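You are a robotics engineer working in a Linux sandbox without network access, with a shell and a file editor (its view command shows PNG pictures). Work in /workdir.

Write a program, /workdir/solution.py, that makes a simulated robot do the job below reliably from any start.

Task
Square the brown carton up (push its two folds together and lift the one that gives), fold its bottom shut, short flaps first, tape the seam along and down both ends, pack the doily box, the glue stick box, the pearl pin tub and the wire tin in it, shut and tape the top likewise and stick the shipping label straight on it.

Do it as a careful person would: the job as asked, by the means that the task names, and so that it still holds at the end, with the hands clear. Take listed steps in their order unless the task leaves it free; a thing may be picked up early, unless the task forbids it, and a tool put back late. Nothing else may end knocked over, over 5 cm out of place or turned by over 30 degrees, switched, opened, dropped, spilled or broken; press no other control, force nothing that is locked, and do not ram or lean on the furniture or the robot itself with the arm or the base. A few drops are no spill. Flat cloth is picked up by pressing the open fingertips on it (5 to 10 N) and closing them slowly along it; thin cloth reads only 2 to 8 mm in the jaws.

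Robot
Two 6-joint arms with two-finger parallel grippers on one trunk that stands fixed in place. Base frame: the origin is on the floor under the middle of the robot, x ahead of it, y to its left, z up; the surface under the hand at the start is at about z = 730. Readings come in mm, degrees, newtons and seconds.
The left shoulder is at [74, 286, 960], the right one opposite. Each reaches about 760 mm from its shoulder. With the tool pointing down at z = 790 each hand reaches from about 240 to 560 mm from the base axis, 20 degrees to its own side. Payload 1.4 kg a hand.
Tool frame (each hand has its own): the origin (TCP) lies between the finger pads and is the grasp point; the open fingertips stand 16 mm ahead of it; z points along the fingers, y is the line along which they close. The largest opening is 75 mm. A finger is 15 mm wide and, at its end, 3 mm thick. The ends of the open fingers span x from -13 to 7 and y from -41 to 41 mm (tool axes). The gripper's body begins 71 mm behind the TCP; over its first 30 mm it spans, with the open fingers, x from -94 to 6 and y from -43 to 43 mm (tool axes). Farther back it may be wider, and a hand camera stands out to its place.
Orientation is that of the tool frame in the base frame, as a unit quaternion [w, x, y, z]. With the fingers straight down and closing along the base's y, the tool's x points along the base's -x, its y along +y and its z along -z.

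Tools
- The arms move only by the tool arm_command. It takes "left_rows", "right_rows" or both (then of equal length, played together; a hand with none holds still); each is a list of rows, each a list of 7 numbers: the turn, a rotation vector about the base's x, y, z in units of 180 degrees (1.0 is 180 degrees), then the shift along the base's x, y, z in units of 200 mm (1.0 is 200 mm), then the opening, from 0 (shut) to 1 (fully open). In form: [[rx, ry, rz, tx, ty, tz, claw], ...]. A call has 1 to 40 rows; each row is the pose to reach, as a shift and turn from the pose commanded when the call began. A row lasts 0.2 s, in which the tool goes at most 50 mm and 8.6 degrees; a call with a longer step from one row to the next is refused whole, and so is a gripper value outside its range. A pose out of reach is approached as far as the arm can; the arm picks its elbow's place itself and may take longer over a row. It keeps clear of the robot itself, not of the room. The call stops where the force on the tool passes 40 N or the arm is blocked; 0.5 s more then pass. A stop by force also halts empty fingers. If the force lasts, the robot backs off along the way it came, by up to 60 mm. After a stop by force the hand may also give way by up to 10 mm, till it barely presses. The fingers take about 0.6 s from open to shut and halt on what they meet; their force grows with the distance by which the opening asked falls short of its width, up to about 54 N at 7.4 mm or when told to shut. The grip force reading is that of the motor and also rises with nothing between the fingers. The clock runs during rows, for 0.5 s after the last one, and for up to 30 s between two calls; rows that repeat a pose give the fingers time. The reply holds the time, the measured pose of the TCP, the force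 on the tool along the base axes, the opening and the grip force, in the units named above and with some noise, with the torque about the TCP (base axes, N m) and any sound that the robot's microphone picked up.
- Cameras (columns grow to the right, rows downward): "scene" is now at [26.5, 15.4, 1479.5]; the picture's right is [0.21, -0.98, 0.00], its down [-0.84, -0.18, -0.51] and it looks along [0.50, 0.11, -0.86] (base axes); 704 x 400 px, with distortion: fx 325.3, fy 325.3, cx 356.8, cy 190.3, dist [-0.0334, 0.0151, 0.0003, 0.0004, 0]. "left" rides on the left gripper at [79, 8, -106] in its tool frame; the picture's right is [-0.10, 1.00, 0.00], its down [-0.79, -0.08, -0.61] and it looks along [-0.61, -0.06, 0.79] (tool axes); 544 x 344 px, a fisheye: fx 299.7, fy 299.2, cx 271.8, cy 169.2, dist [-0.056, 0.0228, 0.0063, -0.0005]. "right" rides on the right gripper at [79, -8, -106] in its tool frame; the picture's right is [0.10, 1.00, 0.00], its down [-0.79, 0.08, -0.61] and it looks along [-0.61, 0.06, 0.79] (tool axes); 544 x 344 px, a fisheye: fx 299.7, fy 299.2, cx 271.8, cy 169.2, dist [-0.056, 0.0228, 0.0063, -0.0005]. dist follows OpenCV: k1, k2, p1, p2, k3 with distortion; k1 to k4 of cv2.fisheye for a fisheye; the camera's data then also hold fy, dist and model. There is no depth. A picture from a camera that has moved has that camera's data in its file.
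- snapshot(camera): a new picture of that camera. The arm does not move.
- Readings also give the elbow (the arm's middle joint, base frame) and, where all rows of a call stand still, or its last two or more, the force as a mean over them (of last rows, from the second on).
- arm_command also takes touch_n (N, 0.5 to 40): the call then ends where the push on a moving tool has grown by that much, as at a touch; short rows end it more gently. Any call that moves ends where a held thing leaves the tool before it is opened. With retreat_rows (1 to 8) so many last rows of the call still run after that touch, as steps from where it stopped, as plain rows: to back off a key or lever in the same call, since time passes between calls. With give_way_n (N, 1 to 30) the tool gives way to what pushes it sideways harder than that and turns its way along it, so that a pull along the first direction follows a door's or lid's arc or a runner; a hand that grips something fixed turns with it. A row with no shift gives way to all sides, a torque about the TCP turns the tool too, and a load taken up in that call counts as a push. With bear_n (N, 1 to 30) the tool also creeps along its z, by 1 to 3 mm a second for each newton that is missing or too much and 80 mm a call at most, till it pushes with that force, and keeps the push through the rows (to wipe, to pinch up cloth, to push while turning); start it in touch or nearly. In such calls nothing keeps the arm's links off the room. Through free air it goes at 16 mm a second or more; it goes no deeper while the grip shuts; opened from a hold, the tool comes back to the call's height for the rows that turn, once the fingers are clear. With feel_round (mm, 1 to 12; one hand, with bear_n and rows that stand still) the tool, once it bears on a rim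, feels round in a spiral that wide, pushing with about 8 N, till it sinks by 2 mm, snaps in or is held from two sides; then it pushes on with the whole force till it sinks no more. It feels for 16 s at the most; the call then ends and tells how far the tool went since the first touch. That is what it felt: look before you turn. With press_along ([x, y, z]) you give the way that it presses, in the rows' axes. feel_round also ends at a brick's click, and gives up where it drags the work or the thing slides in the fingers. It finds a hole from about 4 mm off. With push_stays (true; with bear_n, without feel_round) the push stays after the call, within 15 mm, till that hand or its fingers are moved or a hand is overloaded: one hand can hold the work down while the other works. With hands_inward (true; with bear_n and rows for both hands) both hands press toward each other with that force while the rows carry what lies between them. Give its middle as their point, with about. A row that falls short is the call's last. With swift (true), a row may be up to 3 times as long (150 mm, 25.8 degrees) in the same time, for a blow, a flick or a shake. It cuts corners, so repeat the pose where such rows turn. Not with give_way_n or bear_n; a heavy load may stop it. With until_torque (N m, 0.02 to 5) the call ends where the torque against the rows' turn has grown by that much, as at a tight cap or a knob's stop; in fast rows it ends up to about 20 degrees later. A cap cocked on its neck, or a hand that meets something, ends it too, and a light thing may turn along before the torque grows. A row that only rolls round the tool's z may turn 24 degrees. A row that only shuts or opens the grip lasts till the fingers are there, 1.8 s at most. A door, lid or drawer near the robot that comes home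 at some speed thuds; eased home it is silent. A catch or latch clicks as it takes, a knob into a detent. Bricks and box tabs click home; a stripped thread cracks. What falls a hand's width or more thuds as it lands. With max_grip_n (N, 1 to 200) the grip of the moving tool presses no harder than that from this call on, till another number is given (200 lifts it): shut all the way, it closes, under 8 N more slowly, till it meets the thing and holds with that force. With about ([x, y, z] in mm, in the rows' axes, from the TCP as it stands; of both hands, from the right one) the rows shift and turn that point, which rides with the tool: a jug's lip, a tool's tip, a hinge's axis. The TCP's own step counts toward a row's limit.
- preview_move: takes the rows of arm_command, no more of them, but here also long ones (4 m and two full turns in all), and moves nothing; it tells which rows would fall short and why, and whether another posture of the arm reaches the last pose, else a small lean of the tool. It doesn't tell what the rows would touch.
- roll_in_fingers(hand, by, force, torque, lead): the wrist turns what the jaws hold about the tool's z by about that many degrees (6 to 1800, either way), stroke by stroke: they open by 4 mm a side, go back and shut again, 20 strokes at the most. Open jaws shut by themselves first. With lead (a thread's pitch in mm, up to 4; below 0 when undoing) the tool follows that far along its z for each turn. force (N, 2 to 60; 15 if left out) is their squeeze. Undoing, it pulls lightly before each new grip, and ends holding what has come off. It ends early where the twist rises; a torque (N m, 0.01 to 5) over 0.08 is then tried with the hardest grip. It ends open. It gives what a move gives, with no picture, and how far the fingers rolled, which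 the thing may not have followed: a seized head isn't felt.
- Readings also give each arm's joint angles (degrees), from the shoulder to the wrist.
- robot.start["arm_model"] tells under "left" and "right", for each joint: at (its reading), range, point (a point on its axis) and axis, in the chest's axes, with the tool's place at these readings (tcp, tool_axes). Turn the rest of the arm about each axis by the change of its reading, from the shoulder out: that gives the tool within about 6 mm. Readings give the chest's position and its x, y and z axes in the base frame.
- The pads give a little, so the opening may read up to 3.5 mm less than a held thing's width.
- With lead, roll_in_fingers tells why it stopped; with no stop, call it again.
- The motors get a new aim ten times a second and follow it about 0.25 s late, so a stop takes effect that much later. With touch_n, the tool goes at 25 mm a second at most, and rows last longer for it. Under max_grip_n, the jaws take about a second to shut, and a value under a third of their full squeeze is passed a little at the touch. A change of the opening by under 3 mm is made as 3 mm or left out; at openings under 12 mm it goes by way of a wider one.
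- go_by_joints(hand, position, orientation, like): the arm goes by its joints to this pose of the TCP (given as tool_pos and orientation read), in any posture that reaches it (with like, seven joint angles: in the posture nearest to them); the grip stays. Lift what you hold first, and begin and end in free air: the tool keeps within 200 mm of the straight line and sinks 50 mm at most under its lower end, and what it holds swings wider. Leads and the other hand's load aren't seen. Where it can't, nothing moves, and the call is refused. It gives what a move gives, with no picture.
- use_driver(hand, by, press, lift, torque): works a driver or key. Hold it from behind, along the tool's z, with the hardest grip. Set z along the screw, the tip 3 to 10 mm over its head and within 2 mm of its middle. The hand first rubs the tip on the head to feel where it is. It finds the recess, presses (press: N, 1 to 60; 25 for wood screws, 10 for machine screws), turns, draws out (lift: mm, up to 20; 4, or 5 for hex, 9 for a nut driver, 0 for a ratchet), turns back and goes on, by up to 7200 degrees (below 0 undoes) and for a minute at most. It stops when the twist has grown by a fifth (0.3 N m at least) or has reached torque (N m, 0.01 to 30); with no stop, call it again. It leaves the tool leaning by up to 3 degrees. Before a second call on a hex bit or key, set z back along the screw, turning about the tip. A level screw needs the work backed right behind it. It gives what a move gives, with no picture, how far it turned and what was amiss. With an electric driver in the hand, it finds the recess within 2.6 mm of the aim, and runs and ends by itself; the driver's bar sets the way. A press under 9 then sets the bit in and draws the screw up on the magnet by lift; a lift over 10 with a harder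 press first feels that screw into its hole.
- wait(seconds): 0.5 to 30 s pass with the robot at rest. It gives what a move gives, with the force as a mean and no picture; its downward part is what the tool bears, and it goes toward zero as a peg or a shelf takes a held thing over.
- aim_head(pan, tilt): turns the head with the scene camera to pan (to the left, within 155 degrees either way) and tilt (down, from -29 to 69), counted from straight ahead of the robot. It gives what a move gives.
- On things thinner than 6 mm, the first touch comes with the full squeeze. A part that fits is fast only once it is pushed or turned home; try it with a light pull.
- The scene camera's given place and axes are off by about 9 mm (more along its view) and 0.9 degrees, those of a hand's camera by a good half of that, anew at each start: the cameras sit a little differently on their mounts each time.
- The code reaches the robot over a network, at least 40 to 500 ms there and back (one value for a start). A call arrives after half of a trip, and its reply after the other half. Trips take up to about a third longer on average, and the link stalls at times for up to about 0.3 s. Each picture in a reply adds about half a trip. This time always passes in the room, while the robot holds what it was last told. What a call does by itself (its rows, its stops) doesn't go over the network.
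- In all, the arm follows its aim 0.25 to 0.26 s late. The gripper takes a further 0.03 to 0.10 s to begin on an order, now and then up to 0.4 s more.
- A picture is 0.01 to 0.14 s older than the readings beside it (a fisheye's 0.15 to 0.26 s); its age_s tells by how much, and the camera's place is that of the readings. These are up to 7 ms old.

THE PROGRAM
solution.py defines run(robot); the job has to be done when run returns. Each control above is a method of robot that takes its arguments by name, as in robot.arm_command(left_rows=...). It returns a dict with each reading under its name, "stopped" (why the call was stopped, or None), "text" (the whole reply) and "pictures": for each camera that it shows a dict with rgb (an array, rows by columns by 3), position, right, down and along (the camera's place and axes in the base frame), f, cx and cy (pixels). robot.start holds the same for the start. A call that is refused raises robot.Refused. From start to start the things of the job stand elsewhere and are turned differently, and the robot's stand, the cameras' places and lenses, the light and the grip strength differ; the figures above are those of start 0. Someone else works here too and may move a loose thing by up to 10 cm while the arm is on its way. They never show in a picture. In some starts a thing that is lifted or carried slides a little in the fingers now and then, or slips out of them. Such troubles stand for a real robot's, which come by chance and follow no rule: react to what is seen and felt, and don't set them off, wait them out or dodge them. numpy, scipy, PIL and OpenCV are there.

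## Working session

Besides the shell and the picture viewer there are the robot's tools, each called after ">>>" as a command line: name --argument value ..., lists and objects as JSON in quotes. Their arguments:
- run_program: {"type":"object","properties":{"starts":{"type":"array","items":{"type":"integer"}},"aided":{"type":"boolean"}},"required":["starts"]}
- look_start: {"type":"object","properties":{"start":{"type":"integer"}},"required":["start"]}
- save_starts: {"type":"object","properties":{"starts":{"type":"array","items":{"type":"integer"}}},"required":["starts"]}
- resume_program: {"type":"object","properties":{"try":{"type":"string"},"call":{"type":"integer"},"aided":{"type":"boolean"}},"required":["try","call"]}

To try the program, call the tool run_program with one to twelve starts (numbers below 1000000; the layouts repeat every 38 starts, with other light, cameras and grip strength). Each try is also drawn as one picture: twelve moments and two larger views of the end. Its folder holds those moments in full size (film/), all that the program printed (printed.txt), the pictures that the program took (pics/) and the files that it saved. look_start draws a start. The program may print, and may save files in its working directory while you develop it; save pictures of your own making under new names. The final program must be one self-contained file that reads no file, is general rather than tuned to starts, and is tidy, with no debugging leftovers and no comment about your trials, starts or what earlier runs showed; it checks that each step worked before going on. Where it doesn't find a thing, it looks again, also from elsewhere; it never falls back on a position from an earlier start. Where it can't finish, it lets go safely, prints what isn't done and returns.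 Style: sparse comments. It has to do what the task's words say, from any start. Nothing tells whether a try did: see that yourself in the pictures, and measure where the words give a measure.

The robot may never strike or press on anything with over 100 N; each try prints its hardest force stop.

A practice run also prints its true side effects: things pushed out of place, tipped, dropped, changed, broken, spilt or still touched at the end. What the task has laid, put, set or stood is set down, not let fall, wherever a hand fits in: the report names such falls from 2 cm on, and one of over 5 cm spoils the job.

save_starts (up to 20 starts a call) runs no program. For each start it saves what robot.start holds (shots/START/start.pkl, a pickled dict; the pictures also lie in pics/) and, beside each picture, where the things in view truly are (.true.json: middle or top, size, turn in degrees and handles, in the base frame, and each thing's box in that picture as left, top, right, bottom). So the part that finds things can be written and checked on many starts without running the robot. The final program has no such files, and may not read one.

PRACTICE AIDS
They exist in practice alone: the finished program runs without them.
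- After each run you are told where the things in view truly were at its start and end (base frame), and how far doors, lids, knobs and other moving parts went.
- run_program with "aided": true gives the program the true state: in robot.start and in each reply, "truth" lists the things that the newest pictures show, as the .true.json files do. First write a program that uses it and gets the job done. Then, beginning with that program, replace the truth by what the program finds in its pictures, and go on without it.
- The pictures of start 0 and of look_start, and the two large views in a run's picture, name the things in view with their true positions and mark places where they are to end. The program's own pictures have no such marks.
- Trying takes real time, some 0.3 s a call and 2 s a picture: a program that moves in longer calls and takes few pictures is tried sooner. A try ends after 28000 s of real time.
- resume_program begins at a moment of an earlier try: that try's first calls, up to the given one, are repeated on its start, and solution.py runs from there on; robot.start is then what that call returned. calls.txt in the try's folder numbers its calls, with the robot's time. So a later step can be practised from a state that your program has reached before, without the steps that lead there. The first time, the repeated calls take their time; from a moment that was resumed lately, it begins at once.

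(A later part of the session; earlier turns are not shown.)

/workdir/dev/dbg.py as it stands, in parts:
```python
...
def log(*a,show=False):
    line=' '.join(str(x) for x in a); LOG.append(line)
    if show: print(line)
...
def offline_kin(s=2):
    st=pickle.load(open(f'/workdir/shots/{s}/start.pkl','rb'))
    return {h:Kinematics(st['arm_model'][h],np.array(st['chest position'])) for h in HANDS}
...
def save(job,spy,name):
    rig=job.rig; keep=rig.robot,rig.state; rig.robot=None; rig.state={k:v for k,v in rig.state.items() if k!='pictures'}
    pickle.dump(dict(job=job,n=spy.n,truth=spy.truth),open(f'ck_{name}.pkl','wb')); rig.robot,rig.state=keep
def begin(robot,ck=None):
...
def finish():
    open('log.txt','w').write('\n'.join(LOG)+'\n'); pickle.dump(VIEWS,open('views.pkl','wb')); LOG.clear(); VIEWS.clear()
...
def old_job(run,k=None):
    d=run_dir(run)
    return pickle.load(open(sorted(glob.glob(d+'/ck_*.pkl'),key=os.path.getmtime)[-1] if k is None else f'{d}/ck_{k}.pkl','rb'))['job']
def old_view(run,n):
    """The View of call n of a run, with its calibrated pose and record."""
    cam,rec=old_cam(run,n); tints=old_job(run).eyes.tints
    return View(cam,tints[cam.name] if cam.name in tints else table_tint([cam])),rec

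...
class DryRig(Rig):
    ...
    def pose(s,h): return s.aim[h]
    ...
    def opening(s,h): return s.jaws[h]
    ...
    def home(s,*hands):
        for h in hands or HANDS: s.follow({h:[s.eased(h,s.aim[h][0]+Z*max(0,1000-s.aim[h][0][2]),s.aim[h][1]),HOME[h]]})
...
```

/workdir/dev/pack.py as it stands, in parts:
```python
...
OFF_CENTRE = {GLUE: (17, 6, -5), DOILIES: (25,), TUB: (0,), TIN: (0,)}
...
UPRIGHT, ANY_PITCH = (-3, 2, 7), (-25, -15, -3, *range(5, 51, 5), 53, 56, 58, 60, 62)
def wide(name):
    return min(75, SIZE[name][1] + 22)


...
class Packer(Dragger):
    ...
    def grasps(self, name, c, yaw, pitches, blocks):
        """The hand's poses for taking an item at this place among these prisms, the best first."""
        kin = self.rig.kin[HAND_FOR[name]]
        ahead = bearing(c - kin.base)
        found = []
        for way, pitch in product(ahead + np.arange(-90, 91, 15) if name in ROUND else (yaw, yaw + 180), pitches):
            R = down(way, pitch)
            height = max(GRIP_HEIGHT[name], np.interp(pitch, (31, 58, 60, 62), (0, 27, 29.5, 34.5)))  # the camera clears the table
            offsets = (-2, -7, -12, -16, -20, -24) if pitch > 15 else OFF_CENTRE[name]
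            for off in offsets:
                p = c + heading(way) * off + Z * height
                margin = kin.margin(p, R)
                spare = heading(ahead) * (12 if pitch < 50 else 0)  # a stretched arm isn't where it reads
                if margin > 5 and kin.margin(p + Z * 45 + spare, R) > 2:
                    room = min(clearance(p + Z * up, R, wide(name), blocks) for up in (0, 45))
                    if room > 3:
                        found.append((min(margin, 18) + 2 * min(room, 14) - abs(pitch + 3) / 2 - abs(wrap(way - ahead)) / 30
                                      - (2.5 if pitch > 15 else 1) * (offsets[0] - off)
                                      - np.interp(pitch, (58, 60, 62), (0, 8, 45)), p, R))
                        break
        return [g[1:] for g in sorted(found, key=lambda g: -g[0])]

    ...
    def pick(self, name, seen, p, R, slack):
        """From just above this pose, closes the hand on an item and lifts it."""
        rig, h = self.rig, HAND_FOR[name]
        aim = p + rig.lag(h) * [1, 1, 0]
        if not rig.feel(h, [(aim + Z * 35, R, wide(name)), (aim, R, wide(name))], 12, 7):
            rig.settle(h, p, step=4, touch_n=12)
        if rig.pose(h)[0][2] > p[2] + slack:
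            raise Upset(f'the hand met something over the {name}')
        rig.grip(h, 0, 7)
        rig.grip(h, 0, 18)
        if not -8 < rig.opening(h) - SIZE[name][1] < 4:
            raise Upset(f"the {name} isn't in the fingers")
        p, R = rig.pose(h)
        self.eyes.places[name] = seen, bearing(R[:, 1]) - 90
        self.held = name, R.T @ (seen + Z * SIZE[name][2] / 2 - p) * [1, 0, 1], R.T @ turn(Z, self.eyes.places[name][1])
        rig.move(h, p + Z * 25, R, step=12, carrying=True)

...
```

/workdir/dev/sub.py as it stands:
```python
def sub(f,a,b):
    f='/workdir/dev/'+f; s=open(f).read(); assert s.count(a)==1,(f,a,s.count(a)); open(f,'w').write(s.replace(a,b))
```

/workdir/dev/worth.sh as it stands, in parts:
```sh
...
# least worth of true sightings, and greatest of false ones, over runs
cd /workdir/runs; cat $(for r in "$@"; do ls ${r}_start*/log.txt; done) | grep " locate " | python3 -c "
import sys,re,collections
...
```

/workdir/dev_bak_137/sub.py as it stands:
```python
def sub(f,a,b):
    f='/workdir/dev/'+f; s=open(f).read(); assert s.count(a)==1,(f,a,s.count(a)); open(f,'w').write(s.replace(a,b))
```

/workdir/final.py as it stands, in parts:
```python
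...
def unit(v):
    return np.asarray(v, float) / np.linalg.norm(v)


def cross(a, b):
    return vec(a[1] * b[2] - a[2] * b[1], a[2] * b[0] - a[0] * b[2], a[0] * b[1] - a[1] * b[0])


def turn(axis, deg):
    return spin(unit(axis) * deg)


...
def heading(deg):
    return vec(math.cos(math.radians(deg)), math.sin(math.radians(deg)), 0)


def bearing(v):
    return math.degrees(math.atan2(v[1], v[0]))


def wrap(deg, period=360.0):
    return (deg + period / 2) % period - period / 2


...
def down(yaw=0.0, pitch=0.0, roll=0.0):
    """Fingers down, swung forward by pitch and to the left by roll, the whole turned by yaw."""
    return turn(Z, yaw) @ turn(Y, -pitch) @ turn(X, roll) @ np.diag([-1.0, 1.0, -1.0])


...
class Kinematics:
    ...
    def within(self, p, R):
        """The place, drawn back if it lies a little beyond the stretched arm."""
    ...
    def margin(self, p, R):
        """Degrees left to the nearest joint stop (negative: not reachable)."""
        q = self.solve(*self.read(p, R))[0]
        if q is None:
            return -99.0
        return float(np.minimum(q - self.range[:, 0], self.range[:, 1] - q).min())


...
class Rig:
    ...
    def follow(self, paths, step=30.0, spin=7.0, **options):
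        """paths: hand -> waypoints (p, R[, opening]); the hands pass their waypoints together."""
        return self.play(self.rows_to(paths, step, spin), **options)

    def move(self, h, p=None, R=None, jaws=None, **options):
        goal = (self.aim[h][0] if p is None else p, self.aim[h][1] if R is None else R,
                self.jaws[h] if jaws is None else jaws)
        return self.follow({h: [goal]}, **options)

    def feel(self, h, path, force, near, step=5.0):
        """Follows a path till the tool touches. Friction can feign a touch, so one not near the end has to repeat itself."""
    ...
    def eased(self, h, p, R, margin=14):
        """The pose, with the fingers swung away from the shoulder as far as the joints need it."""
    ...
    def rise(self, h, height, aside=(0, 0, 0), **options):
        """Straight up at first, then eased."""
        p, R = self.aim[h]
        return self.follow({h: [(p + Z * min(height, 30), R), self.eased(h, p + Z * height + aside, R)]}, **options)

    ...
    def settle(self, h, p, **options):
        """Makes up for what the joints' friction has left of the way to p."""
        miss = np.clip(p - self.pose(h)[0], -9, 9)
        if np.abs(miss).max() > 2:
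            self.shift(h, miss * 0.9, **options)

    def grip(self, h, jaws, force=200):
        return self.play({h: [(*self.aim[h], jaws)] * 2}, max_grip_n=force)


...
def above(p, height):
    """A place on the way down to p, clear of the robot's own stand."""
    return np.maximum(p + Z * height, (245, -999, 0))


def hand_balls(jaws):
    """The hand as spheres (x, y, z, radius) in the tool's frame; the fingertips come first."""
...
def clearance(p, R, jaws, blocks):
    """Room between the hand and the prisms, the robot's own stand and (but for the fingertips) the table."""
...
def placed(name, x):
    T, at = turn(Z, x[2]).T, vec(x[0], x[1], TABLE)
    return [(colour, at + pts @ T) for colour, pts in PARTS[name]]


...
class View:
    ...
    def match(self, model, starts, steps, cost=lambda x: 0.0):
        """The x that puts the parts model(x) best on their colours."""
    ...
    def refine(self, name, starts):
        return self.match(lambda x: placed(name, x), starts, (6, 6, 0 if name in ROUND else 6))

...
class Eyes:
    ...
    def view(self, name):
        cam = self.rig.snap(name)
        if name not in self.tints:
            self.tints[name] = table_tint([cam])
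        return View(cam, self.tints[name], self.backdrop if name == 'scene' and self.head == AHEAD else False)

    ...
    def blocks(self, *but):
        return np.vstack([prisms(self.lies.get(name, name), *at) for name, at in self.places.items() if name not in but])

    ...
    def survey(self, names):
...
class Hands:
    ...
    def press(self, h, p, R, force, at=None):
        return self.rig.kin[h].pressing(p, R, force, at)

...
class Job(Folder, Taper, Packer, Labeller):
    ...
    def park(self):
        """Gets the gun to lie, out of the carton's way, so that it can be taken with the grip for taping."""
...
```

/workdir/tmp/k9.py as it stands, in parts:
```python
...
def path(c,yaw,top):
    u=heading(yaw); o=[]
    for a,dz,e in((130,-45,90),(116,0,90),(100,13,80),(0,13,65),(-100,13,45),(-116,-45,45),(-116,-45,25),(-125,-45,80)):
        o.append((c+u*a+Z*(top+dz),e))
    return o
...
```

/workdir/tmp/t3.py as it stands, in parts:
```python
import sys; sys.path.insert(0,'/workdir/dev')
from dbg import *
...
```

```bash
cd /workdir/dev; cat > /workdir/tmp/t4.py <<'E'
import sys,re; sys.path.insert(0,'/workdir/dev')
from dbg import *
for d in sorted(glob.glob('/workdir/runs/1[34]?_start*')):
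    if not os.path.exists(d+'/log.txt') or not os.path.exists(d+'/pics') or not glob.glob(d+'/ck_*'): continue
    run=os.path.basename(d).replace('start','')
    for l in open(d+'/log.txt'):
        m=re.match(r'@(\d+) confirm (wire tin|pearl pin tub)  err',l)
        if not m: continue
        n=int(m[1]); name=m[2]
        try: v,rec=old_view(run,n)
        except Exception as e: continue
        if name not in rec['truth']: continue
        c=vec(*rec['truth'][name]['centre']); p,R,o=rec['hands']['right']
        pitch=math.degrees(math.acos(-R[2,2]))
        def model(x): return [(col,pts+Z*x[2]) for col,pts in placed(name,vec(x[0],x[1],0))]
        x=v.match(model,[vec(*c[:2],0),vec(*c[:2],0)+(8,0,-3)],(6,6,4))
        for _ in range(3):
            ray=unit(vec(x[0],x[1],TABLE+x[2]+13)-v.cam.p); A=np.column_stack([ray,unit(cross(ray,Z)),cross(ray,unit(cross(ray,Z)))])
            x=x+A@v.match(lambda y: model(x+A@y),[np.zeros(3)],(6,2,2))
        at=vec(x[0],x[1],TABLE+x[2]+SIZE[name][2]/2)
        if pitch>30 or run[-1] in '05': print(run,name[:5],'pitch %.0f'%pitch,'err',at-c,'dist seen %.0f  true from calibrated %.0f given %.0f'%(np.linalg.norm(at-v.cam.p),np.linalg.norm(c-v.cam.p),np.linalg.norm(c-v.cam.given[0])),'size',rec['truth'][name].get('size'))
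E
python3 /workdir/tmp/t4.py
```

```text
130_4019 wire  pitch 30 err [ 3.8  2.8 -4.3] dist seen 171  true from calibrated 165 given 165 size [51.0, 51.0, 26.0]
130_4019 wire  pitch 30 err [ 4.8  2.6 -4.5] dist seen 173  true from calibrated 166 given 167 size [51.0, 51.0, 26.0]
132_4023 wire  pitch 30 err [ 9.6  4.1 -5.2] dist seen 168  true from calibrated 157 given 159 size [51.0, 51.0, 26.0]
132_4025 pearl pitch 40 err [ 4.1  1.8 -1. ] dist seen 160  true from calibrated 156 given 155 size [52.0, 52.0, 35.0]
132_4025 wire  pitch 56 err [11.7  5.5 -3.8] dist seen 151  true from calibrated 138 given 138 size [51.0, 51.0, 26.0]
132_4025 wire  pitch 3 err [ 1.5  3.5 -4.5] dist seen 192  true from calibrated 187 given 185 size [51.0, 51.0, 26.0]
132_4025 pearl pitch 3 err [ 1.5  3.4 -2.1] dist seen 191  true from calibrated 188 given 186 size [52.0, 52.0, 35.0]
132_4026 pearl pitch 35 err [ 1.7 11.9 -1.8] dist seen 171  true from calibrated 160 given 160 size [52.0, 52.0, 35.0]
132_4027 wire  pitch 53 err [ 7.6  0.2 -3. ] dist seen 158  true from calibrated 149 given 146 size [51.0, 51.0, 26.0]
132_4027 wire  pitch 53 err [ 6.6  1.6 -2.1] dist seen 157  true from calibrated 151 given 147 size [51.0, 51.0, 26.0]
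132_4028 wire  pitch 30 err [ 8.7  8.7 -4. ] dist seen 161  true from calibrated 150 given 160 size [51.0, 51.0, 26.0]
132_4029 wire  pitch 35 err [ 4.7  1.4 -3.1] dist seen 164  true from calibrated 158 given 161 size [51.0, 51.0, 26.0]
132_4029 pearl pitch 58 err [ 3.4  0.9 -0.7] dist seen 142  true from calibrated 139 given 143 size [52.0, 52.0, 35.0]
132_4030 pearl pitch 30 err [ 4.1 -9.6 -1.9] dist seen 167  true from calibrated 166 given 165 size [52.0, 52.0, 35.0]
132_4030 wire  pitch 58 err [ 11.1 -12.6  -3.9] dist seen 165  true from calibrated 155 given 154 size [51.0, 51.0, 26.0]
132_4030 wire  pitch 7 err [  3.6 -10.3  -4.6] dist seen 183  true from calibrated 175 given 175 size [51.0, 51.0, 26.0]
132_4030 pearl pitch 3 err [ 1.8 -7.4 -1.8] dist seen 188  true from calibrated 187 given 183 size [52.0, 52.0, 35.0]
132_4032 wire  pitch 35 err [ 7.9  3.2 -3.5] dist seen 159  true from calibrated 151 given 157 size [51.0, 51.0, 26.0]
132_4033 wire  pitch 30 err [ 6.5 -1.9 -4.2] dist seen 162  true from calibrated 154 given 162 size [51.0, 51.0, 26.0]
132_4034 pearl pitch 45 err [ 8.9 11.2 -1.1] dist seen 161  true from calibrated 152 given 147 size [52.0, 52.0, 35.0]
132_4034 wire  pitch 58 err [19.9 11.4 -5.1] dist seen 159  true from calibrated 140 given 133 size [51.0, 51.0, 26.0]
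133_4035 pearl pitch 3 err [ 6.3 -0.2 -2.7] dist seen 190  true from calibrated 185 given 183 size [52.0, 52.0, 35.0]
133_4035 wire  pitch 20 err [ 8.8  0.6 -4.4] dist seen 180  true from calibrated 170 given 172 size [51.0, 51.0, 26.0]
133_4035 wire  pitch 3 err [ 3.7  1.  -5.4] dist seen 191  true from calibrated 185 given 181 size [51.0, 51.0, 26.0]
133_4035 pearl pitch 3 err [ 3.5  0.2 -2.8] dist seen 190  true from calibrated 187 given 185 size [52.0, 52.0, 35.0]
133_4036 wire  pitch 45 err [ 7.2  2.  -1.1] dist seen 157  true from calibrated 150 given 148 size [51.0, 51.0, 26.0]
133_4038 wire  pitch 40 err [ 6.2 -7.1 -3.2] dist seen 166  true from calibrated 161 given 153 size [51.0, 51.0, 26.0]
133_4039 wire  pitch 40 err [ 9.1  1.3 -5. ] dist seen 169  true from calibrated 158 given 151 size [51.0, 51.0, 26.0]
133_4040 pearl pitch 20 err [ 2.2  1.8 -0.7] dist seen 170  true from calibrated 168 given 174 size [52.0, 52.0, 35.0]
133_4040 wire  pitch 25 err [ 5.5  1.9 -3.1] dist seen 169  true from calibrated 162 given 169 size [51.0, 51.0, 26.0]
133_4040 wire  pitch 3 err [ 1.6  1.5 -3.7] dist seen 182  true from calibrated 177 given 180 size [51.0, 51.0, 26.0]
133_4040 wire  pitch 3 err [ 2.   2.2 -4.2] dist seen 182  true from calibrated 177 given 179 size [51.0, 51.0, 26.0]
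133_4040 pearl pitch 3 err [ 0.1  1.6 -1.5] dist seen 180  true from calibrated 178 given 181 size [52.0, 52.0, 35.0]
133_4041 pearl pitch 40 err [ 3.2 -2.2 -1.8] dist seen 164  true from calibrated 160 given 156 size [52.0, 52.0, 35.0]
133_4041 wire  pitch 45 err [ 6.2 -3.1 -3.6] dist seen 162  true from calibrated 155 given 150 size [51.0, 51.0, 26.0]
135_4043 pearl pitch 56 err [-0.7  2.2 -0. ] dist seen 142  true from calibrated 140 given 139 size [52.0, 52.0, 35.0]
135_4044 wire  pitch 58 err [11.7  0.1 -6.5] dist seen 147  true from calibrated 133 given 143 size [51.0, 51.0, 26.0]
135_4044 wire  pitch 56 err [14.3 -0.9 -6. ] dist seen 150  true from calibrated 134 given 144 size [51.0, 51.0, 26.0]
135_4045 pearl pitch 15 err [ 3.1  1.4 -4.2] dist seen 184  true from calibrated 179 given 175 size [52.0, 52.0, 35.0]
135_4045 wire  pitch 25 err [ 6.7 -1.5 -6.8] dist seen 182  true from calibrated 172 given 169 size [51.0, 51.0, 26.0]
135_4045 wire  pitch 7 err [-0.4 -2.5 -5.3] dist seen 186  true from calibrated 181 given 174 size [51.0, 51.0, 26.0]
135_4045 pearl pitch 3 err [-1.7  0.1 -2.9] dist seen 187  true from calibrated 184 given 178 size [52.0, 52.0, 35.0]
135_4046 wire  pitch 35 err [ 5.6  0.1 -3. ] dist seen 171  true from calibrated 166 given 158 size [51.0, 51.0, 26.0]
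135_4047 pearl pitch 58 err [ 1.7  5.8 -0.5] dist seen 138  true from calibrated 133 given 136 size [52.0, 52.0, 35.0]
135_4047 wire  pitch 30 err [ 8.5  4.3 -5.6] dist seen 169  true from calibrated 158 given 162 size [51.0, 51.0, 26.0]
135_4048 wire  pitch 35 err [11.3  7.9 -5.3] dist seen 171  true from calibrated 158 given 155 size [51.0, 51.0, 26.0]
135_4049 wire  pitch 53 err [ 8.5  3.1 -3.6] dist seen 151  true from calibrated 141 given 138 size [51.0, 51.0, 26.0]
135_4050 pearl pitch 20 err [ 2.5 -0.1 -2.5] dist seen 165  true from calibrated 162 given 170 size [52.0, 52.0, 35.0]
135_4050 wire  pitch 3 err [ 2.4  1.8 -6.7] dist seen 182  true from calibrated 175 given 185 size [51.0, 51.0, 26.0]
135_4050 pearl pitch 3 err [ 1.8 -0.8 -2.4] dist seen 178  true from calibrated 176 given 185 size [52.0, 52.0, 35.0]
135_4051 pearl pitch 30 err [ 5.7  8.5 -2.2] dist seen 160  true from calibrated 153 given 162 size [52.0, 52.0, 35.0]
135_4051 wire  pitch 40 err [ 9.5 11.8 -3.6] dist seen 154  true from calibrated 142 given 150 size [51.0, 51.0, 26.0]
135_4053 wire  pitch 58 err [13.1  3.  -7.2] dist seen 161  true from calibrated 146 given 143 size [51.0, 51.0, 26.0]
135_4054 pearl pitch 35 err [ 3.4  4.7 -1.9] dist seen 160  true from calibrated 155 given 159 size [52.0, 52.0, 35.0]
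136_4054 pearl pitch 35 err [ 3.2  3.8 -1.7] dist seen 159  true from calibrated 155 given 158 size [52.0, 52.0, 35.0]
136_4054 wire  pitch 62 err [ 2.   3.  -9.5] dist seen 148  true from calibrated 142 given 144 size [51.0, 51.0, 26.0]
136_4054 wire  pitch 62 err [ 8.8  4.7 -9.9] dist seen 146  true from calibrated 134 given 136 size [51.0, 51.0, 26.0]
136_4054 wire  pitch 62 err [ 0.2  3.3 -8.1] dist seen 136  true from calibrated 133 given 135 size [51.0, 51.0, 26.0]
136_4054 wire  pitch 62 err [  6.    4.4 -10.6] dist seen 142  true from calibrated 133 given 134 size [51.0, 51.0, 26.0]
136_4054 wire  pitch 62 err [ 0.3  3.3 -4.1] dist seen 134  true from calibrated 132 given 134 size [51.0, 51.0, 26.0]
136_4054 wire  pitch 62 err [ 3.2  4.8 -8.1] dist seen 138  true from calibrated 132 given 134 size [51.0, 51.0, 26.0]
137_4054 pearl pitch 35 err [ 3.1  4.  -1.5] dist seen 160  true from calibrated 156 given 159 size [52.0, 52.0, 35.0]
137_4054 wire  pitch 58 err [10.2  4.5 -4.1] dist seen 162  true from calibrated 151 given 153 size [51.0, 51.0, 26.0]
138_1036 wire  pitch 40 err [ 9.2  0.  -3.6] dist seen 169  true from calibrated 159 given 151 size [51.0, 51.0, 26.0]
138_2065 pearl pitch 40 err [ 5.1  3.7 -2. ] dist seen 160  true from calibrated 154 given 156 size [52.0, 52.0, 35.0]
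138_2065 wire  pitch 45 err [ 9.3  3.4 -3.2] dist seen 158  true from calibrated 148 given 149 size [51.0, 51.0, 26.0]
139_1036 wire  pitch 40 err [ 9.8  0.1 -3.7] dist seen 172  true from calibrated 163 given 154 size [51.0, 51.0, 26.0]
139_2065 pearl pitch 40 err [ 4.   3.3 -1.4] dist seen 158  true from calibrated 153 given 154 size [52.0, 52.0, 35.0]
139_2065 wire  pitch 45 err [ 9.   3.6 -3.4] dist seen 158  true from calibrated 148 given 149 size [51.0, 51.0, 26.0]
139_2065 wire  pitch 3 err [ 4.2  2.8 -4.8] dist seen 188  true from calibrated 182 given 181 size [51.0, 51.0, 26.0]
139_2065 pearl pitch 3 err [ 2.8  1.6 -2.1] dist seen 184  true from calibrated 181 given 181 size [52.0, 52.0, 35.0]
140_4055 pearl pitch 30 err [ 6.2 10.2 -2.4] dist seen 170  true from calibrated 163 given 165 size [52.0, 52.0, 35.0]
140_4055 wire  pitch 35 err [11.6  8.9 -4.5] dist seen 167  true from calibrated 156 given 158 size [51.0, 51.0, 26.0]
140_4055 wire  pitch 3 err [ 8.1  7.6 -6.2] dist seen 189  true from calibrated 179 given 183 size [51.0, 51.0, 26.0]
140_4055 pearl pitch 30 err [ 8.2  6.5 -1.7] dist seen 169  true from calibrated 163 given 165 size [52.0, 52.0, 35.0]
140_4055 pearl pitch 3 err [ 3.9  7.8 -2.2] dist seen 184  true from calibrated 179 given 185 size [52.0, 52.0, 35.0]
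140_4056 pearl pitch 40 err [ 1.1 -0.9 -1.1] dist seen 169  true from calibrated 167 given 155 size [52.0, 52.0, 35.0]
140_4057 wire  pitch 30 err [ 5.9  7.4 -4.3] dist seen 178  true from calibrated 170 given 164 size [51.0, 51.0, 26.0]
140_4058 wire  pitch 35 err [10.4  4.8 -6. ] dist seen 169  true from calibrated 157 given 162 size [51.0, 51.0, 26.0]
140_4060 pearl pitch 15 err [ 4.6 -2.  -3.2] dist seen 184  true from calibrated 179 given 175 size [52.0, 52.0, 35.0]
140_4060 wire  pitch 25 err [ 7.5 -3.8 -6.4] dist seen 183  true from calibrated 173 given 167 size [51.0, 51.0, 26.0]
140_4060 wire  pitch 3 err [ 2.1  1.6 -6.3] dist seen 195  true from calibrated 188 given 184 size [51.0, 51.0, 26.0]
140_4060 pearl pitch 3 err [-0.6 -2.  -4.3] dist seen 195  true from calibrated 192 given 187 size [52.0, 52.0, 35.0]
140_4061 wire  pitch 30 err [ 8.5  7.7 -7.1] dist seen 166  true from calibrated 156 given 163 size [51.0, 51.0, 26.0]
140_4063 wire  pitch 56 err [11.6  6.1 -3.5] dist seen 159  true from calibrated 147 given 138 size [51.0, 51.0, 26.0]
140_4065 pearl pitch 20 err [ 1.9 -1.7 -1.6] dist seen 178  true from calibrated 176 given 172 size [52.0, 52.0, 35.0]
140_4065 wire  pitch 53 err [ 5.9 -1.6 -2.8] dist seen 155  true from calibrated 149 given 146 size [51.0, 51.0, 26.0]
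140_4065 wire  pitch 3 err [ 1.1  0.3 -5.2] dist seen 193  true from calibrated 188 given 181 size [51.0, 51.0, 26.0]
140_4065 pearl pitch 3 err [-0.1 -0.4 -2.2] dist seen 188  true from calibrated 186 given 180 size [52.0, 52.0, 35.0]
140_4066 wire  pitch 30 err [ 6.8  8.6 -4.2] dist seen 170  true from calibrated 160 given 162 size [51.0, 51.0, 26.0]
142_5022 pearl pitch 45 err [10.4  6.9 -0.9] dist seen 166  true from calibrated 156 given 147 size [52.0, 52.0, 35.0]
142_5022 wire  pitch 58 err [20.2  6.  -7. ] dist seen 162  true from calibrated 141 given 131 size [51.0, 51.0, 26.0]
143_5022 wire  pitch 63 err [16.5  4.8 -4.9] dist seen 164  true from calibrated 149 given 138 size [51.0, 51.0, 26.0]
143_5022 wire  pitch 58 err [23.3  3.2 -4.5] dist seen 182  true from calibrated 160 given 150 size [51.0, 51.0, 26.0]
```

```bash
cd /workdir/dev; cat > /workdir/tmp/t5.py <<'E'
import sys; sys.path.insert(0,'/workdir/dev')
from dbg import *
kin=offline_kin()['right']
print(kin.range, kin.upper,kin.fore,kin.link,kin.wrist,kin.lead)
far=np.array([[0,0,0,1,1,0,1.]])
for pitch in (58,60,62):
    R=down(0,pitch); print('grasp',pitch,max(d for d in range(600,780) if kin.margin(vec(60+d,-300,757),R)>5))
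for jaws in (24,40):
  for pitch in (65,70,75,80):
    row=[]
    for psi in (15,20,25,30,35,40,50):
        best=0
        for d in range(660,790):
            c=vec(60+d,-300,730); s=1
            R=down(s*psi,pitch)@turn(Z,s*90); u,n=heading(s*psi),heading(s*(psi+90))
            tip=c+u*18-n*(25.5+10)+Z*8
            p=tip-R@vec(7,-s*(jaws/2+1.5),16)
            if kin.margin(p,R)>5: best=d; room=clearance(p,R,jaws,far)
        row.append(best)
    print(jaws,pitch,row,'room',round(room))
E
python3 /workdir/tmp/t5.py
```

```text
[[-148.   173. ]
 [ -88.   118. ]
 [  20.8  175. ]
 [ -88.    88. ]
 [   2.   178. ]
 [-118.   118. ]] 263.99632573200716 252.2525321973994 73.9392508314306 [ -44.     0.  -166.3] 20.00249984376952
grasp 58 712
grasp 60 717
grasp 62 722
24 65 [691, 677, 663, 0, 0, 0, 0] room 12
24 70 [696, 682, 668, 0, 0, 0, 0] room 8
24 75 [698, 684, 670, 0, 0, 0, 0] room 1
24 80 [697, 683, 668, 0, 0, 0, 0] room -7
40 65 [689, 676, 661, 0, 0, 0, 0] room 12
40 70 [695, 682, 667, 0, 0, 0, 0] room 9
40 75 [698, 685, 670, 0, 0, 0, 0] room 4
40 80 [698, 684, 670, 0, 0, 0, 0] room -1
```

```bash
cd /workdir/dev; cat > /workdir/tmp/t6.py <<'E'
import sys; sys.path.insert(0,'/workdir/dev')
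from dbg import *
far=np.array([[0,0,0,1,1,0,1.]])
kin=offline_kin()['right']
for pitch in (60,65,70,75,80):
    row=[]
    for roll in (0,30,45,60,75,90):
        best=(0,0,0)
        for way in range(-16,17,2):
          R=down(way,pitch)@turn(Z,roll)
          tips=hand_balls(0)[:4,:3]@R.T; low=tips[tips[:,2].argmin()]-Z*1.5
          for d in range(700,790):
            p=vec(60+d,-300,756)-low
            if kin.margin(p,R)>5: best=max(best,(d,way,round(clearance(p,R,0,far))))
        row.append(best)
    print(pitch,row)
E
python3 /workdir/tmp/t6.py
```

```text
60 [(728, 2, 14), (732, -4, 23), (737, -8, 33), (743, -10, 37), (749, -12, 35), (755, -16, 32)]
65 [(740, 6, 0), (744, -4, 10), (748, -8, 21), (753, -10, 32), (758, -14, 27), (762, -16, 24)]
70 [(751, 2, -13), (754, -6, -3), (757, -8, 8), (761, -14, 23), (764, -14, 19), (766, -14, 16)]
75 [(758, 6, -26), (761, -8, -16), (763, -10, -4), (765, -10, 11), (767, -14, 12), (767, -12, 8)]
80 [(763, 4, -39), (765, -6, -28), (766, -8, -16), (767, -12, -1), (767, -12, 4), (766, -14, 0)]
```

```bash
cd /workdir; cat > solution.py <<'E'
import sys; sys.path.insert(0,'/workdir/dev')
from dbg import *
def run(robot):
    spy,job=begin(robot,'142_5022/4'); rig,eyes=job.rig,job.eyes; h='right'
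    try:
      for past,force in ((14,5),(8,5),(2,3)):
        eyes.survey([GUN,*SIZE])
        c=eyes.places[TIN][0]; kin=rig.kin[h]; ahead=bearing(c-kin.base); u=heading(ahead)
        R=down(ahead-15,60)@turn(Z,90); tip=c+u*past+Z*26; low=R@vec(-3,-3,16); p=tip-low
        log('tin',spy.truth[TIN]['centre'],spy.truth[TIN]['tilt'],'plan',p,kin.margin(p,R),clearance(p,R,0,eyes.blocks(TIN)),show=True)
        rig.follow({h: [(*rig.eased(h, above(p, 170), R), 75), rig.eased(h, above(p, 90), R, 6), (p + Z * 45, R)]}, step=40, spin=8)
        v=eyes.view(h); log('seen',v.refine(TIN,[vec(*c[:2],0)]),'c',c,show=True)
        rig.move(h,p+Z*20,R,0,step=8)
        rig.move(h,*job.press(h,p,R,-Z*force,tip),step=5)
        eyes.view(h); q,Q=rig.pose(h); log('pressed',spy.n,q+Q@vec(-3,-3,16)-c,rig.force(h),show=True)
        rig.move(h,*job.press(h,p-u*35,R,-Z*force-u*force*0.6,tip-u*35),step=4)
        eyes.view(h); q,Q=rig.pose(h); log('pulled',spy.n,q+Q@vec(-3,-3,16)-c,rig.force(h),spy.truth[TIN]['centre'],spy.truth[TIN]['tilt'],show=True)
        rig.move(h,p-u*35+Z*25,R,step=8); rig.rise(h,90); job.home()
      eyes.survey([GUN,TIN]); log('tin',spy.truth[TIN]['centre'],spy.truth[TIN]['tilt'],show=True)
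    except Exception: log(traceback.format_exc()[-1500:],show=True)
    finally: finish()
E
```

```text
(no output)
```

>>> resume_program --try "141_start5022" --call 185 --aided true

```text
start 5022: the program ran to its end; ended at 385 s after 46 calls; force stops 0; side effects: none; picture: runs/145_start5022/film.png
truly, at the start (base frame, mm): brown carton middle [428.0, -118.0, 732.0], turned -79.0 degrees; doily box middle [341.0, 159.0, 746.0], turned 22.0 degrees; brown carton inside top [389.0, -125.0, 803.0], turned -79.0 degrees; glue stick box middle [407.0, 292.0, 741.0], turned -25.0 degrees; pearl pin tub middle [703.0, -320.0, 747.0], turned -118.0 degrees; wire tin middle [748.0, -397.0, 743.0], turned -61.0 degrees; shipping label middle [580.0, 295.0, 805.0], turned -113.0 degrees; doily ruffle middle [285.0, 504.0, 769.0], turned 31.0 degrees; ribbon bow middle [390.0, 524.0, 762.0], turned 101.0 degrees; doily ruffle middle [351.0, 604.0, 769.0], turned -63.0 degrees; doily ruffle middle [268.0, 588.0, 769.0], turned -110.0 degrees; doily ruffle middle [202.0, 488.0, 769.0], turned -16.0 degrees; pick board middle [277.0, 546.0, 743.0], turned -79.0 degrees; doily ruffle middle [186.0, 572.0, 769.0], turned -157.0 degrees; brown carton back bottom flap middle [375.0, -271.0, 741.0], turned to 0.0 degrees (shut 90.0, open 0.0); brown carton front bottom flap middle [348.0, -134.0, 732.0], turned to 0.0 degrees (shut 90.0, open 0.0)
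truly, at the end (base frame, mm): brown carton middle [358.0, -112.0, 846.0], turned -46.0 degrees; doily box middle [302.0, 234.0, 746.0], turned -14.0 degrees; brown carton inside top [409.0, -63.0, 886.0], turned -46.0 degrees; glue stick box middle [407.0, 292.0, 741.0], turned -25.0 degrees; pearl pin tub middle [553.0, -295.0, 747.0], turned -115.0 degrees; wire tin middle [747.0, -475.0, 743.0], turned -61.0 degrees; shipping label middle [580.0, 295.0, 805.0], turned -113.0 degrees; doily ruffle middle [285.0, 504.0, 769.0], turned 31.0 degrees; doily ruffle middle [202.0, 488.0, 769.0], turned -16.0 degrees; ribbon bow middle [390.0, 524.0, 762.0], turned 101.0 degrees; doily ruffle middle [268.0, 588.0, 769.0], turned -110.0 degrees; doily ruffle middle [186.0, 572.0, 769.0], turned -157.0 degrees; pick board middle [277.0, 546.0, 743.0], turned -79.0 degrees; doily ruffle middle [351.0, 604.0, 769.0], turned -63.0 degrees; teal tape gun middle [446.0, -468.0, 759.0], turned 31.0 degrees; brown carton front bottom flap middle [378.0, -93.0, 914.0], turned to 52.5 degrees (shut 90.0, open 0.0)
truly, parts that move: brown carton back bottom flap turns from 90 (shut) to 0 (open) degrees: 0 at the start, 0 to 0 on the way, 0 at the end; brown carton front bottom flap turns from 90 (shut) to 0 (open) degrees: 0 at the start, 0 to 52.5 on the way, 52.5 at the end; brown carton right wall turns from 90 (shut) to 0 (open) degrees: 87.3 at the start, 87.3 to 87.3 on the way, 87.3 at the end
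tin [752.0, -477.0, 743.0] 0 plan [ 765.4 -466.5  766.6] 15.22277931933445 -9.639365796349116
seen [ 759.3 -471.3    0. ] c [ 761.2 -471.7  730. ]
pressed 168 [18.  -5.6 33.5] [ 3.2 -1.6 10.3]
pulled 171 [-17.5   3.5  32. ] [ 5.4 -1.6 13. ] [752.0, -477.0, 743.0] 0
tin [752.0, -477.0, 743.0] 0 plan [ 758.1 -464.6  766.6] 21.18142372433016 6.598076211353373
seen [ 758.6 -471.1    0. ] c [ 759.7 -471.3  730. ]
pressed 183 [ 5.5 -1.3 20.4] [-1.6  0.2  6.8]
pulled 186 [-27.4   7.1  20.6] [ 2.6 -0.8  6.1] [749.0, -476.0, 747.0] 10
tin [752.0, -478.0, 743.0] 0 plan [ 752.2 -463.9  766.6] 21.18021190014889 6.598076211353373
seen [ 758.2 -472.2    0. ] c [ 759.7 -472.   730. ]
pressed 198 [ 0.2  0.5 22.5] [-2.5  0.   4. ]
pulled 201 [-32.4   8.2  22.2] [ 1.5 -0.2  3.5] [746.0, -476.0, 748.0] 14
tin [747.0, -475.0, 743.0] 0
```

```bash
cd /workdir; cat > solution.py <<'E'
import sys; sys.path.insert(0,'/workdir/dev')
from dbg import *
def run(robot):
    spy,job=begin(robot,'142_5022/4'); rig,eyes=job.rig,job.eyes; h='right'
    try:
        job.make_way=lambda *a,**k: None
        job.park(); del job.make_way
        eyes.survey([GUN,*SIZE]); save(job,spy,'a'); log('saved',spy.n,show=True)
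        c=eyes.places[TIN][0]; kin=rig.kin[h]
        way=bearing(c-kin.base)
        def look(tag):
            v=eyes.view(h); x=v.refine(TIN,[vec(*c[:2],0)]); p,R=rig.pose(h); tip=p+R[:,2]*16
            log(tag,'call',spy.n,'pose',p,'pitch',round(math.degrees(math.acos(-R[2,2])),1),'elbow',rig.state['right_joint angles'][3],'tips past',round((tip-c)@heading(way),1),'cam low',round((p+R@vec(79,0,-119))[2]-747,1),'tip low',round((p+R@vec(7,0,16))[2]-730,1),'true',spy.truth[TIN]['centre'],'o',rig.opening(h),'F',rig.force(h),show=True)
        R=down(way,62); p=kin.within(c+Z*30-heading(way)*2,R)
        log('plan',p,'c',c,kin.margin(p,R),show=True)
        rig.follow({h: [(*rig.eased(h, above(p, 170), R), 75), rig.eased(h, above(p, 90), R, 6), (p + Z * 45, R)]}, step=40, spin=8)
        for up in (10,0,-6,-12,-18):
            rig.move(h,p+Z*up,R,73,step=5); look(f'up {up}')
        rig.move(h,p-Z*6,R,73,step=5)
        for o in (52,47,43):
            rig.grip(h,o,7); look(f'jaws {o}')
        rig.grip(h,0,18); look('shut')
        rig.move(h,p+Z*25-heading(way)*50,R,step=10); look('lifted')
    except Exception: log(traceback.format_exc()[-1500:],show=True)
    finally: finish()
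E
```

```text
(no output)
```

>>> resume_program --try "141_start5022" --call 185 --aided true

```text
start 5022: the program ran to its end; ended at 368 s after 49 calls; force stops 0; side effects: kit wire is still touched; kit wire does not stay where it was left; picture: runs/146_start5022/film.png
truly, at the start (base frame, mm): brown carton middle [428.0, -118.0, 732.0], turned -79.0 degrees; doily box middle [341.0, 159.0, 746.0], turned 22.0 degrees; brown carton inside top [389.0, -125.0, 803.0], turned -79.0 degrees; glue stick box middle [407.0, 292.0, 741.0], turned -25.0 degrees; pearl pin tub middle [703.0, -320.0, 747.0], turned -118.0 degrees; wire tin middle [748.0, -397.0, 743.0], turned -61.0 degrees; shipping label middle [580.0, 295.0, 805.0], turned -113.0 degrees; doily ruffle middle [285.0, 504.0, 769.0], turned 31.0 degrees; ribbon bow middle [390.0, 524.0, 762.0], turned 101.0 degrees; doily ruffle middle [351.0, 604.0, 769.0], turned -63.0 degrees; doily ruffle middle [268.0, 588.0, 769.0], turned -110.0 degrees; doily ruffle middle [202.0, 488.0, 769.0], turned -16.0 degrees; pick board middle [277.0, 546.0, 743.0], turned -79.0 degrees; doily ruffle middle [186.0, 572.0, 769.0], turned -157.0 degrees; brown carton back bottom flap middle [375.0, -271.0, 741.0], turned to 0.0 degrees (shut 90.0, open 0.0); brown carton front bottom flap middle [348.0, -134.0, 732.0], turned to 0.0 degrees (shut 90.0, open 0.0)
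truly, at the end (base frame, mm): brown carton middle [358.0, -112.0, 846.0], turned -46.0 degrees; doily box middle [302.0, 234.0, 746.0], turned -14.0 degrees; brown carton inside top [409.0, -63.0, 886.0], turned -46.0 degrees; glue stick box middle [407.0, 292.0, 741.0], turned -25.0 degrees; pearl pin tub middle [553.0, -295.0, 747.0], turned -115.0 degrees; wire tin middle [704.0, -466.0, 759.0], turned -60.0 degrees; shipping label middle [580.0, 295.0, 805.0], turned -113.0 degrees; teal tape gun middle [456.0, -457.0, 759.0], turned 69.0 degrees; doily ruffle middle [285.0, 504.0, 769.0], turned 31.0 degrees; doily ruffle middle [202.0, 488.0, 769.0], turned -16.0 degrees; ribbon bow middle [390.0, 524.0, 762.0], turned 101.0 degrees; doily ruffle middle [268.0, 588.0, 769.0], turned -110.0 degrees; doily ruffle middle [186.0, 572.0, 769.0], turned -157.0 degrees; pick board middle [277.0, 546.0, 743.0], turned -79.0 degrees; doily ruffle middle [351.0, 604.0, 769.0], turned -63.0 degrees; brown carton right wall middle [482.0, -138.0, 846.0], turned to 87.3 degrees (shut 90.0, open 0.0)
truly, parts that move: brown carton back bottom flap turns from 90 (shut) to 0 (open) degrees: 0 at the start, 0 to 0 on the way, 0 at the end; brown carton front bottom flap turns from 90 (shut) to 0 (open) degrees: 0 at the start, 0 to 52.5 on the way, 52.5 at the end; brown carton right wall turns from 90 (shut) to 0 (open) degrees: 87.3 at the start, 87.3 to 87.3 on the way, 87.3 at the end; brown carton right top flap turns from 90 (shut) to 0 (open) degrees: -0 at the start, -0 to -0 on the way, -0 at the end
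saved 177
plan [ 751.  -469.2  760. ] c [ 759.7 -471.3  730. ] 6.476783120330481
up 10 call 181 pose [ 750.4 -468.7  770.9] pitch 62.0 elbow 30.0 tips past 4.5 cam low 10.0 tip low 27.2 true [752.0, -477.0, 743.0] o 73.8 F [-1.8  0.1  0.8]
up 0 call 184 pose [ 750.  -469.4  761.7] pitch 61.9 elbow 29.0 tips past 4.3 cam low 1.1 tip low 18.0 true [752.0, -477.0, 743.0] o 73.8 F [-0.4 -0.1  3.3]
up -6 call 187 pose [ 750.6 -469.   760.3] pitch 61.9 elbow 26.7 tips past 4.7 cam low -0.3 tip low 16.6 true [752.0, -477.0, 743.0] o 73.8 F [ 1.3 -0.4 11.6]
up -12 call 190 pose [ 750.1 -468.7  758.9] pitch 61.7 elbow 28.0 tips past 4.1 cam low -1.3 tip low 15.1 true [752.0, -477.0, 743.0] o 73.8 F [-9.3  2.1 16.3]
up -18 call 193 pose [ 750.2 -469.1  757.1] pitch 61.6 elbow 26.3 tips past 4.3 cam low -2.8 tip low 13.4 true [752.0, -477.0, 743.0] o 73.8 F [-7.3  1.6 23.5]
jaws 52 call 197 pose [ 752.3 -470.5  761. ] pitch 62.1 elbow 24.7 tips past 6.7 cam low -0.2 tip low 17.3 true [752.0, -478.0, 743.0] o 51.7 F [ 1.6 -0.4 10.4]
jaws 47 call 200 pose [ 752.3 -470.   761.2] pitch 62.3 elbow 25.4 tips past 6.6 cam low -0.4 tip low 17.6 true [752.0, -479.0, 743.0] o 49.0 F [-4.5  1.   9.6]
jaws 43 call 203 pose [ 752.3 -470.   761.2] pitch 62.3 elbow 25.4 tips past 6.6 cam low -0.4 tip low 17.6 true [752.0, -479.0, 743.0] o 49.0 F [-4.4  0.8  9.6]
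shut call 206 pose [ 752.1 -470.2  761. ] pitch 62.3 elbow 25.8 tips past 6.5 cam low -0.6 tip low 17.4 true [752.0, -479.0, 743.0] o 48.3 F [-6.2  1.5 10. ]
lifted call 209 pose [ 701.  -457.   785.1] pitch 62.2 elbow 68.2 tips past -46.3 cam low 23.8 tip low 41.5 true [700.0, -465.0, 753.0] o 48.3 F [-5.4  1.1  4.9]
```

```bash
cd /workdir; cp -r dev dev_bak_146; cd dev; python3 - <<'E'
from sub import sub
sub('pack.py',"offsets = (-2, -7, -12, -16, -20, -24) if pitch > 15 else OFF_CENTRE[name]","offsets = (-2, *range(-7, -26, -3)) if pitch > 15 else OFF_CENTRE[name]")
sub('pack.py',"""                        found.append((min(margin, 18) + 2 * min(room, 14) - abs(pitch + 3) / 2 - abs(wrap(way - ahead)) / 30
                                      - (2.5 if pitch > 15 else 1) * (offsets[0] - off)
                                      - np.interp(pitch, (58, 60, 62), (0, 8, 45)), p, R))
""","""                        short = offsets[0] - off  # a round thing that is pinched before its middle springs away
                        found.append((min(margin, 18) + 2 * min(room, 14) - abs(pitch + 3) / 2 - abs(wrap(way - ahead)) / 30
                                      - (2.5 if pitch > 15 else 1) * short - 2.5 * (name in ROUND) * max(0, short - 5)
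                                      - np.interp(pitch, (58, 60, 62), (0, 8, 22)), p - Z * np.interp(pitch, (56, 62), (0, 4)), R))
""")
sub('pack.py',"""        if not rig.feel(h, [(aim + Z * 35, R, wide(name)), (aim, R, wide(name))], 12, 7):
            rig.settle(h, p, step=4, touch_n=12)
""","""        force = 12 if R[2, 2] < -0.66 else 32  # a stretched arm feigns touches
        if not rig.feel(h, [(aim + Z * 35, R, wide(name)), (aim, R, wide(name))], force, 7):
            rig.settle(h, p, step=4, touch_n=force)
""")
E
cat > /workdir/tmp/t1.py <<'E'
import sys; sys.path.insert(0,'/workdir/dev')
from dbg import *
job=old_job('143_5022',4)
eyes=job.eyes; job.rig.kin=offline_kin(); kin=job.rig.kin['right']
B=np.array([[0,0,0,1,1,0,1.]])
for name in (TIN,TUB):
  for d in range(680,752,4):
        c=vec(60+d,-300,730)
        w=job.grasps(name,c,0,ANY_PITCH,B)
        for p,R in w[:1]:
            print(name,d,'pitch',round(math.degrees(math.acos(-R[2,2]))),'way',round(bearing(R[:,2])),'z',p[2].round(1)-730,'margin',round(kin.margin(p,R),1),'room',round(clearance(p,R,73,B),1), 'tips past', ((p+R[:,2]*16-c)@heading(bearing(R[:,2]))).round(1))
E
python3 /workdir/tmp/t1.py
```

```text
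wire tin 680 pitch 50 way 0 z 24.0 margin 19.4 room 23.0 tips past 10.3
wire tin 684 pitch 53 way 0 z 24.0 margin 24.1 room 15.5 tips past 10.8
wire tin 688 pitch 53 way 0 z 24.0 margin 20.6 room 15.5 tips past 10.8
wire tin 692 pitch 53 way 0 z 24.0 margin 16.6 room 15.5 tips past 10.8
wire tin 696 pitch 53 way 0 z 24.0 margin 11.8 room 15.5 tips past 10.8
wire tin 700 pitch 56 way 0 z 25.0 margin 17.4 room 9.0 tips past 11.3
wire tin 704 pitch 56 way 0 z 25.0 margin 12.8 room 9.0 tips past 11.3
wire tin 708 pitch 58 way 0 z 25.700000000000045 margin 14.5 room 4.7 tips past 11.6
wire tin 712 pitch 58 way 0 z 25.700000000000045 margin 9.2 room 4.7 tips past 11.6
wire tin 716 pitch 58 way 0 z 25.700000000000045 margin 10.7 room 4.7 tips past 6.6
wire tin 720 pitch 60 way 0 z 26.799999999999955 margin 12.3 room 0.9 tips past 6.9
wire tin 724 pitch 60 way 0 z 26.799999999999955 margin 6.1 room 0.9 tips past 6.9
wire tin 728 pitch 62 way 0 z 30.5 margin 8.1 room -0.4 tips past 7.1
wire tin 732 pitch 62 way 0 z 30.5 margin 6.3 room -0.4 tips past 4.1
wire tin 736 pitch 62 way 0 z 30.5 margin 4.3 room -0.4 tips past 1.1
wire tin 740 pitch 62 way 0 z 30.5 margin 8.1 room -0.4 tips past -4.9
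wire tin 744 pitch 62 way 0 z 30.5 margin 6.3 room -0.4 tips past -7.9
wire tin 748 pitch 62 way 0 z 30.5 margin 4.3 room -0.4 tips past -10.9
pearl pin tub 680 pitch 50 way 0 z 29.0 margin 19.6 room 28.0 tips past 10.3
pearl pin tub 684 pitch 53 way 0 z 29.0 margin 24.3 room 20.5 tips past 10.8
pearl pin tub 688 pitch 53 way 0 z 29.0 margin 20.8 room 20.5 tips past 10.8
pearl pin tub 692 pitch 53 way 0 z 29.0 margin 16.9 room 20.5 tips past 10.8
pearl pin tub 696 pitch 56 way 0 z 29.0 margin 21.5 room 13.0 tips past 11.3
pearl pin tub 700 pitch 56 way 0 z 29.0 margin 17.6 room 13.0 tips past 11.3
pearl pin tub 704 pitch 56 way 0 z 29.0 margin 13.1 room 13.0 tips past 11.3
pearl pin tub 708 pitch 56 way 0 z 29.0 margin 7.2 room 13.0 tips past 11.3
pearl pin tub 712 pitch 58 way 0 z 27.700000000000045 margin 9.4 room 6.7 tips past 11.6
pearl pin tub 716 pitch 58 way 0 z 27.700000000000045 margin 10.9 room 6.7 tips past 6.6
pearl pin tub 720 pitch 60 way 0 z 26.799999999999955 margin 12.3 room 0.9 tips past 6.9
pearl pin tub 724 pitch 60 way 0 z 26.799999999999955 margin 6.1 room 0.9 tips past 6.9
pearl pin tub 728 pitch 62 way 0 z 30.5 margin 8.1 room -0.4 tips past 7.1
pearl pin tub 732 pitch 62 way 0 z 30.5 margin 6.3 room -0.4 tips past 4.1
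pearl pin tub 736 pitch 62 way 0 z 30.5 margin 4.3 room -0.4 tips past 1.1
pearl pin tub 740 pitch 62 way 0 z 30.5 margin 8.1 room -0.4 tips past -4.9
pearl pin tub 744 pitch 62 way 0 z 30.5 margin 6.3 room -0.4 tips past -7.9
pearl pin tub 748 pitch 62 way 0 z 30.5 margin 4.3 room -0.4 tips past -10.9
```

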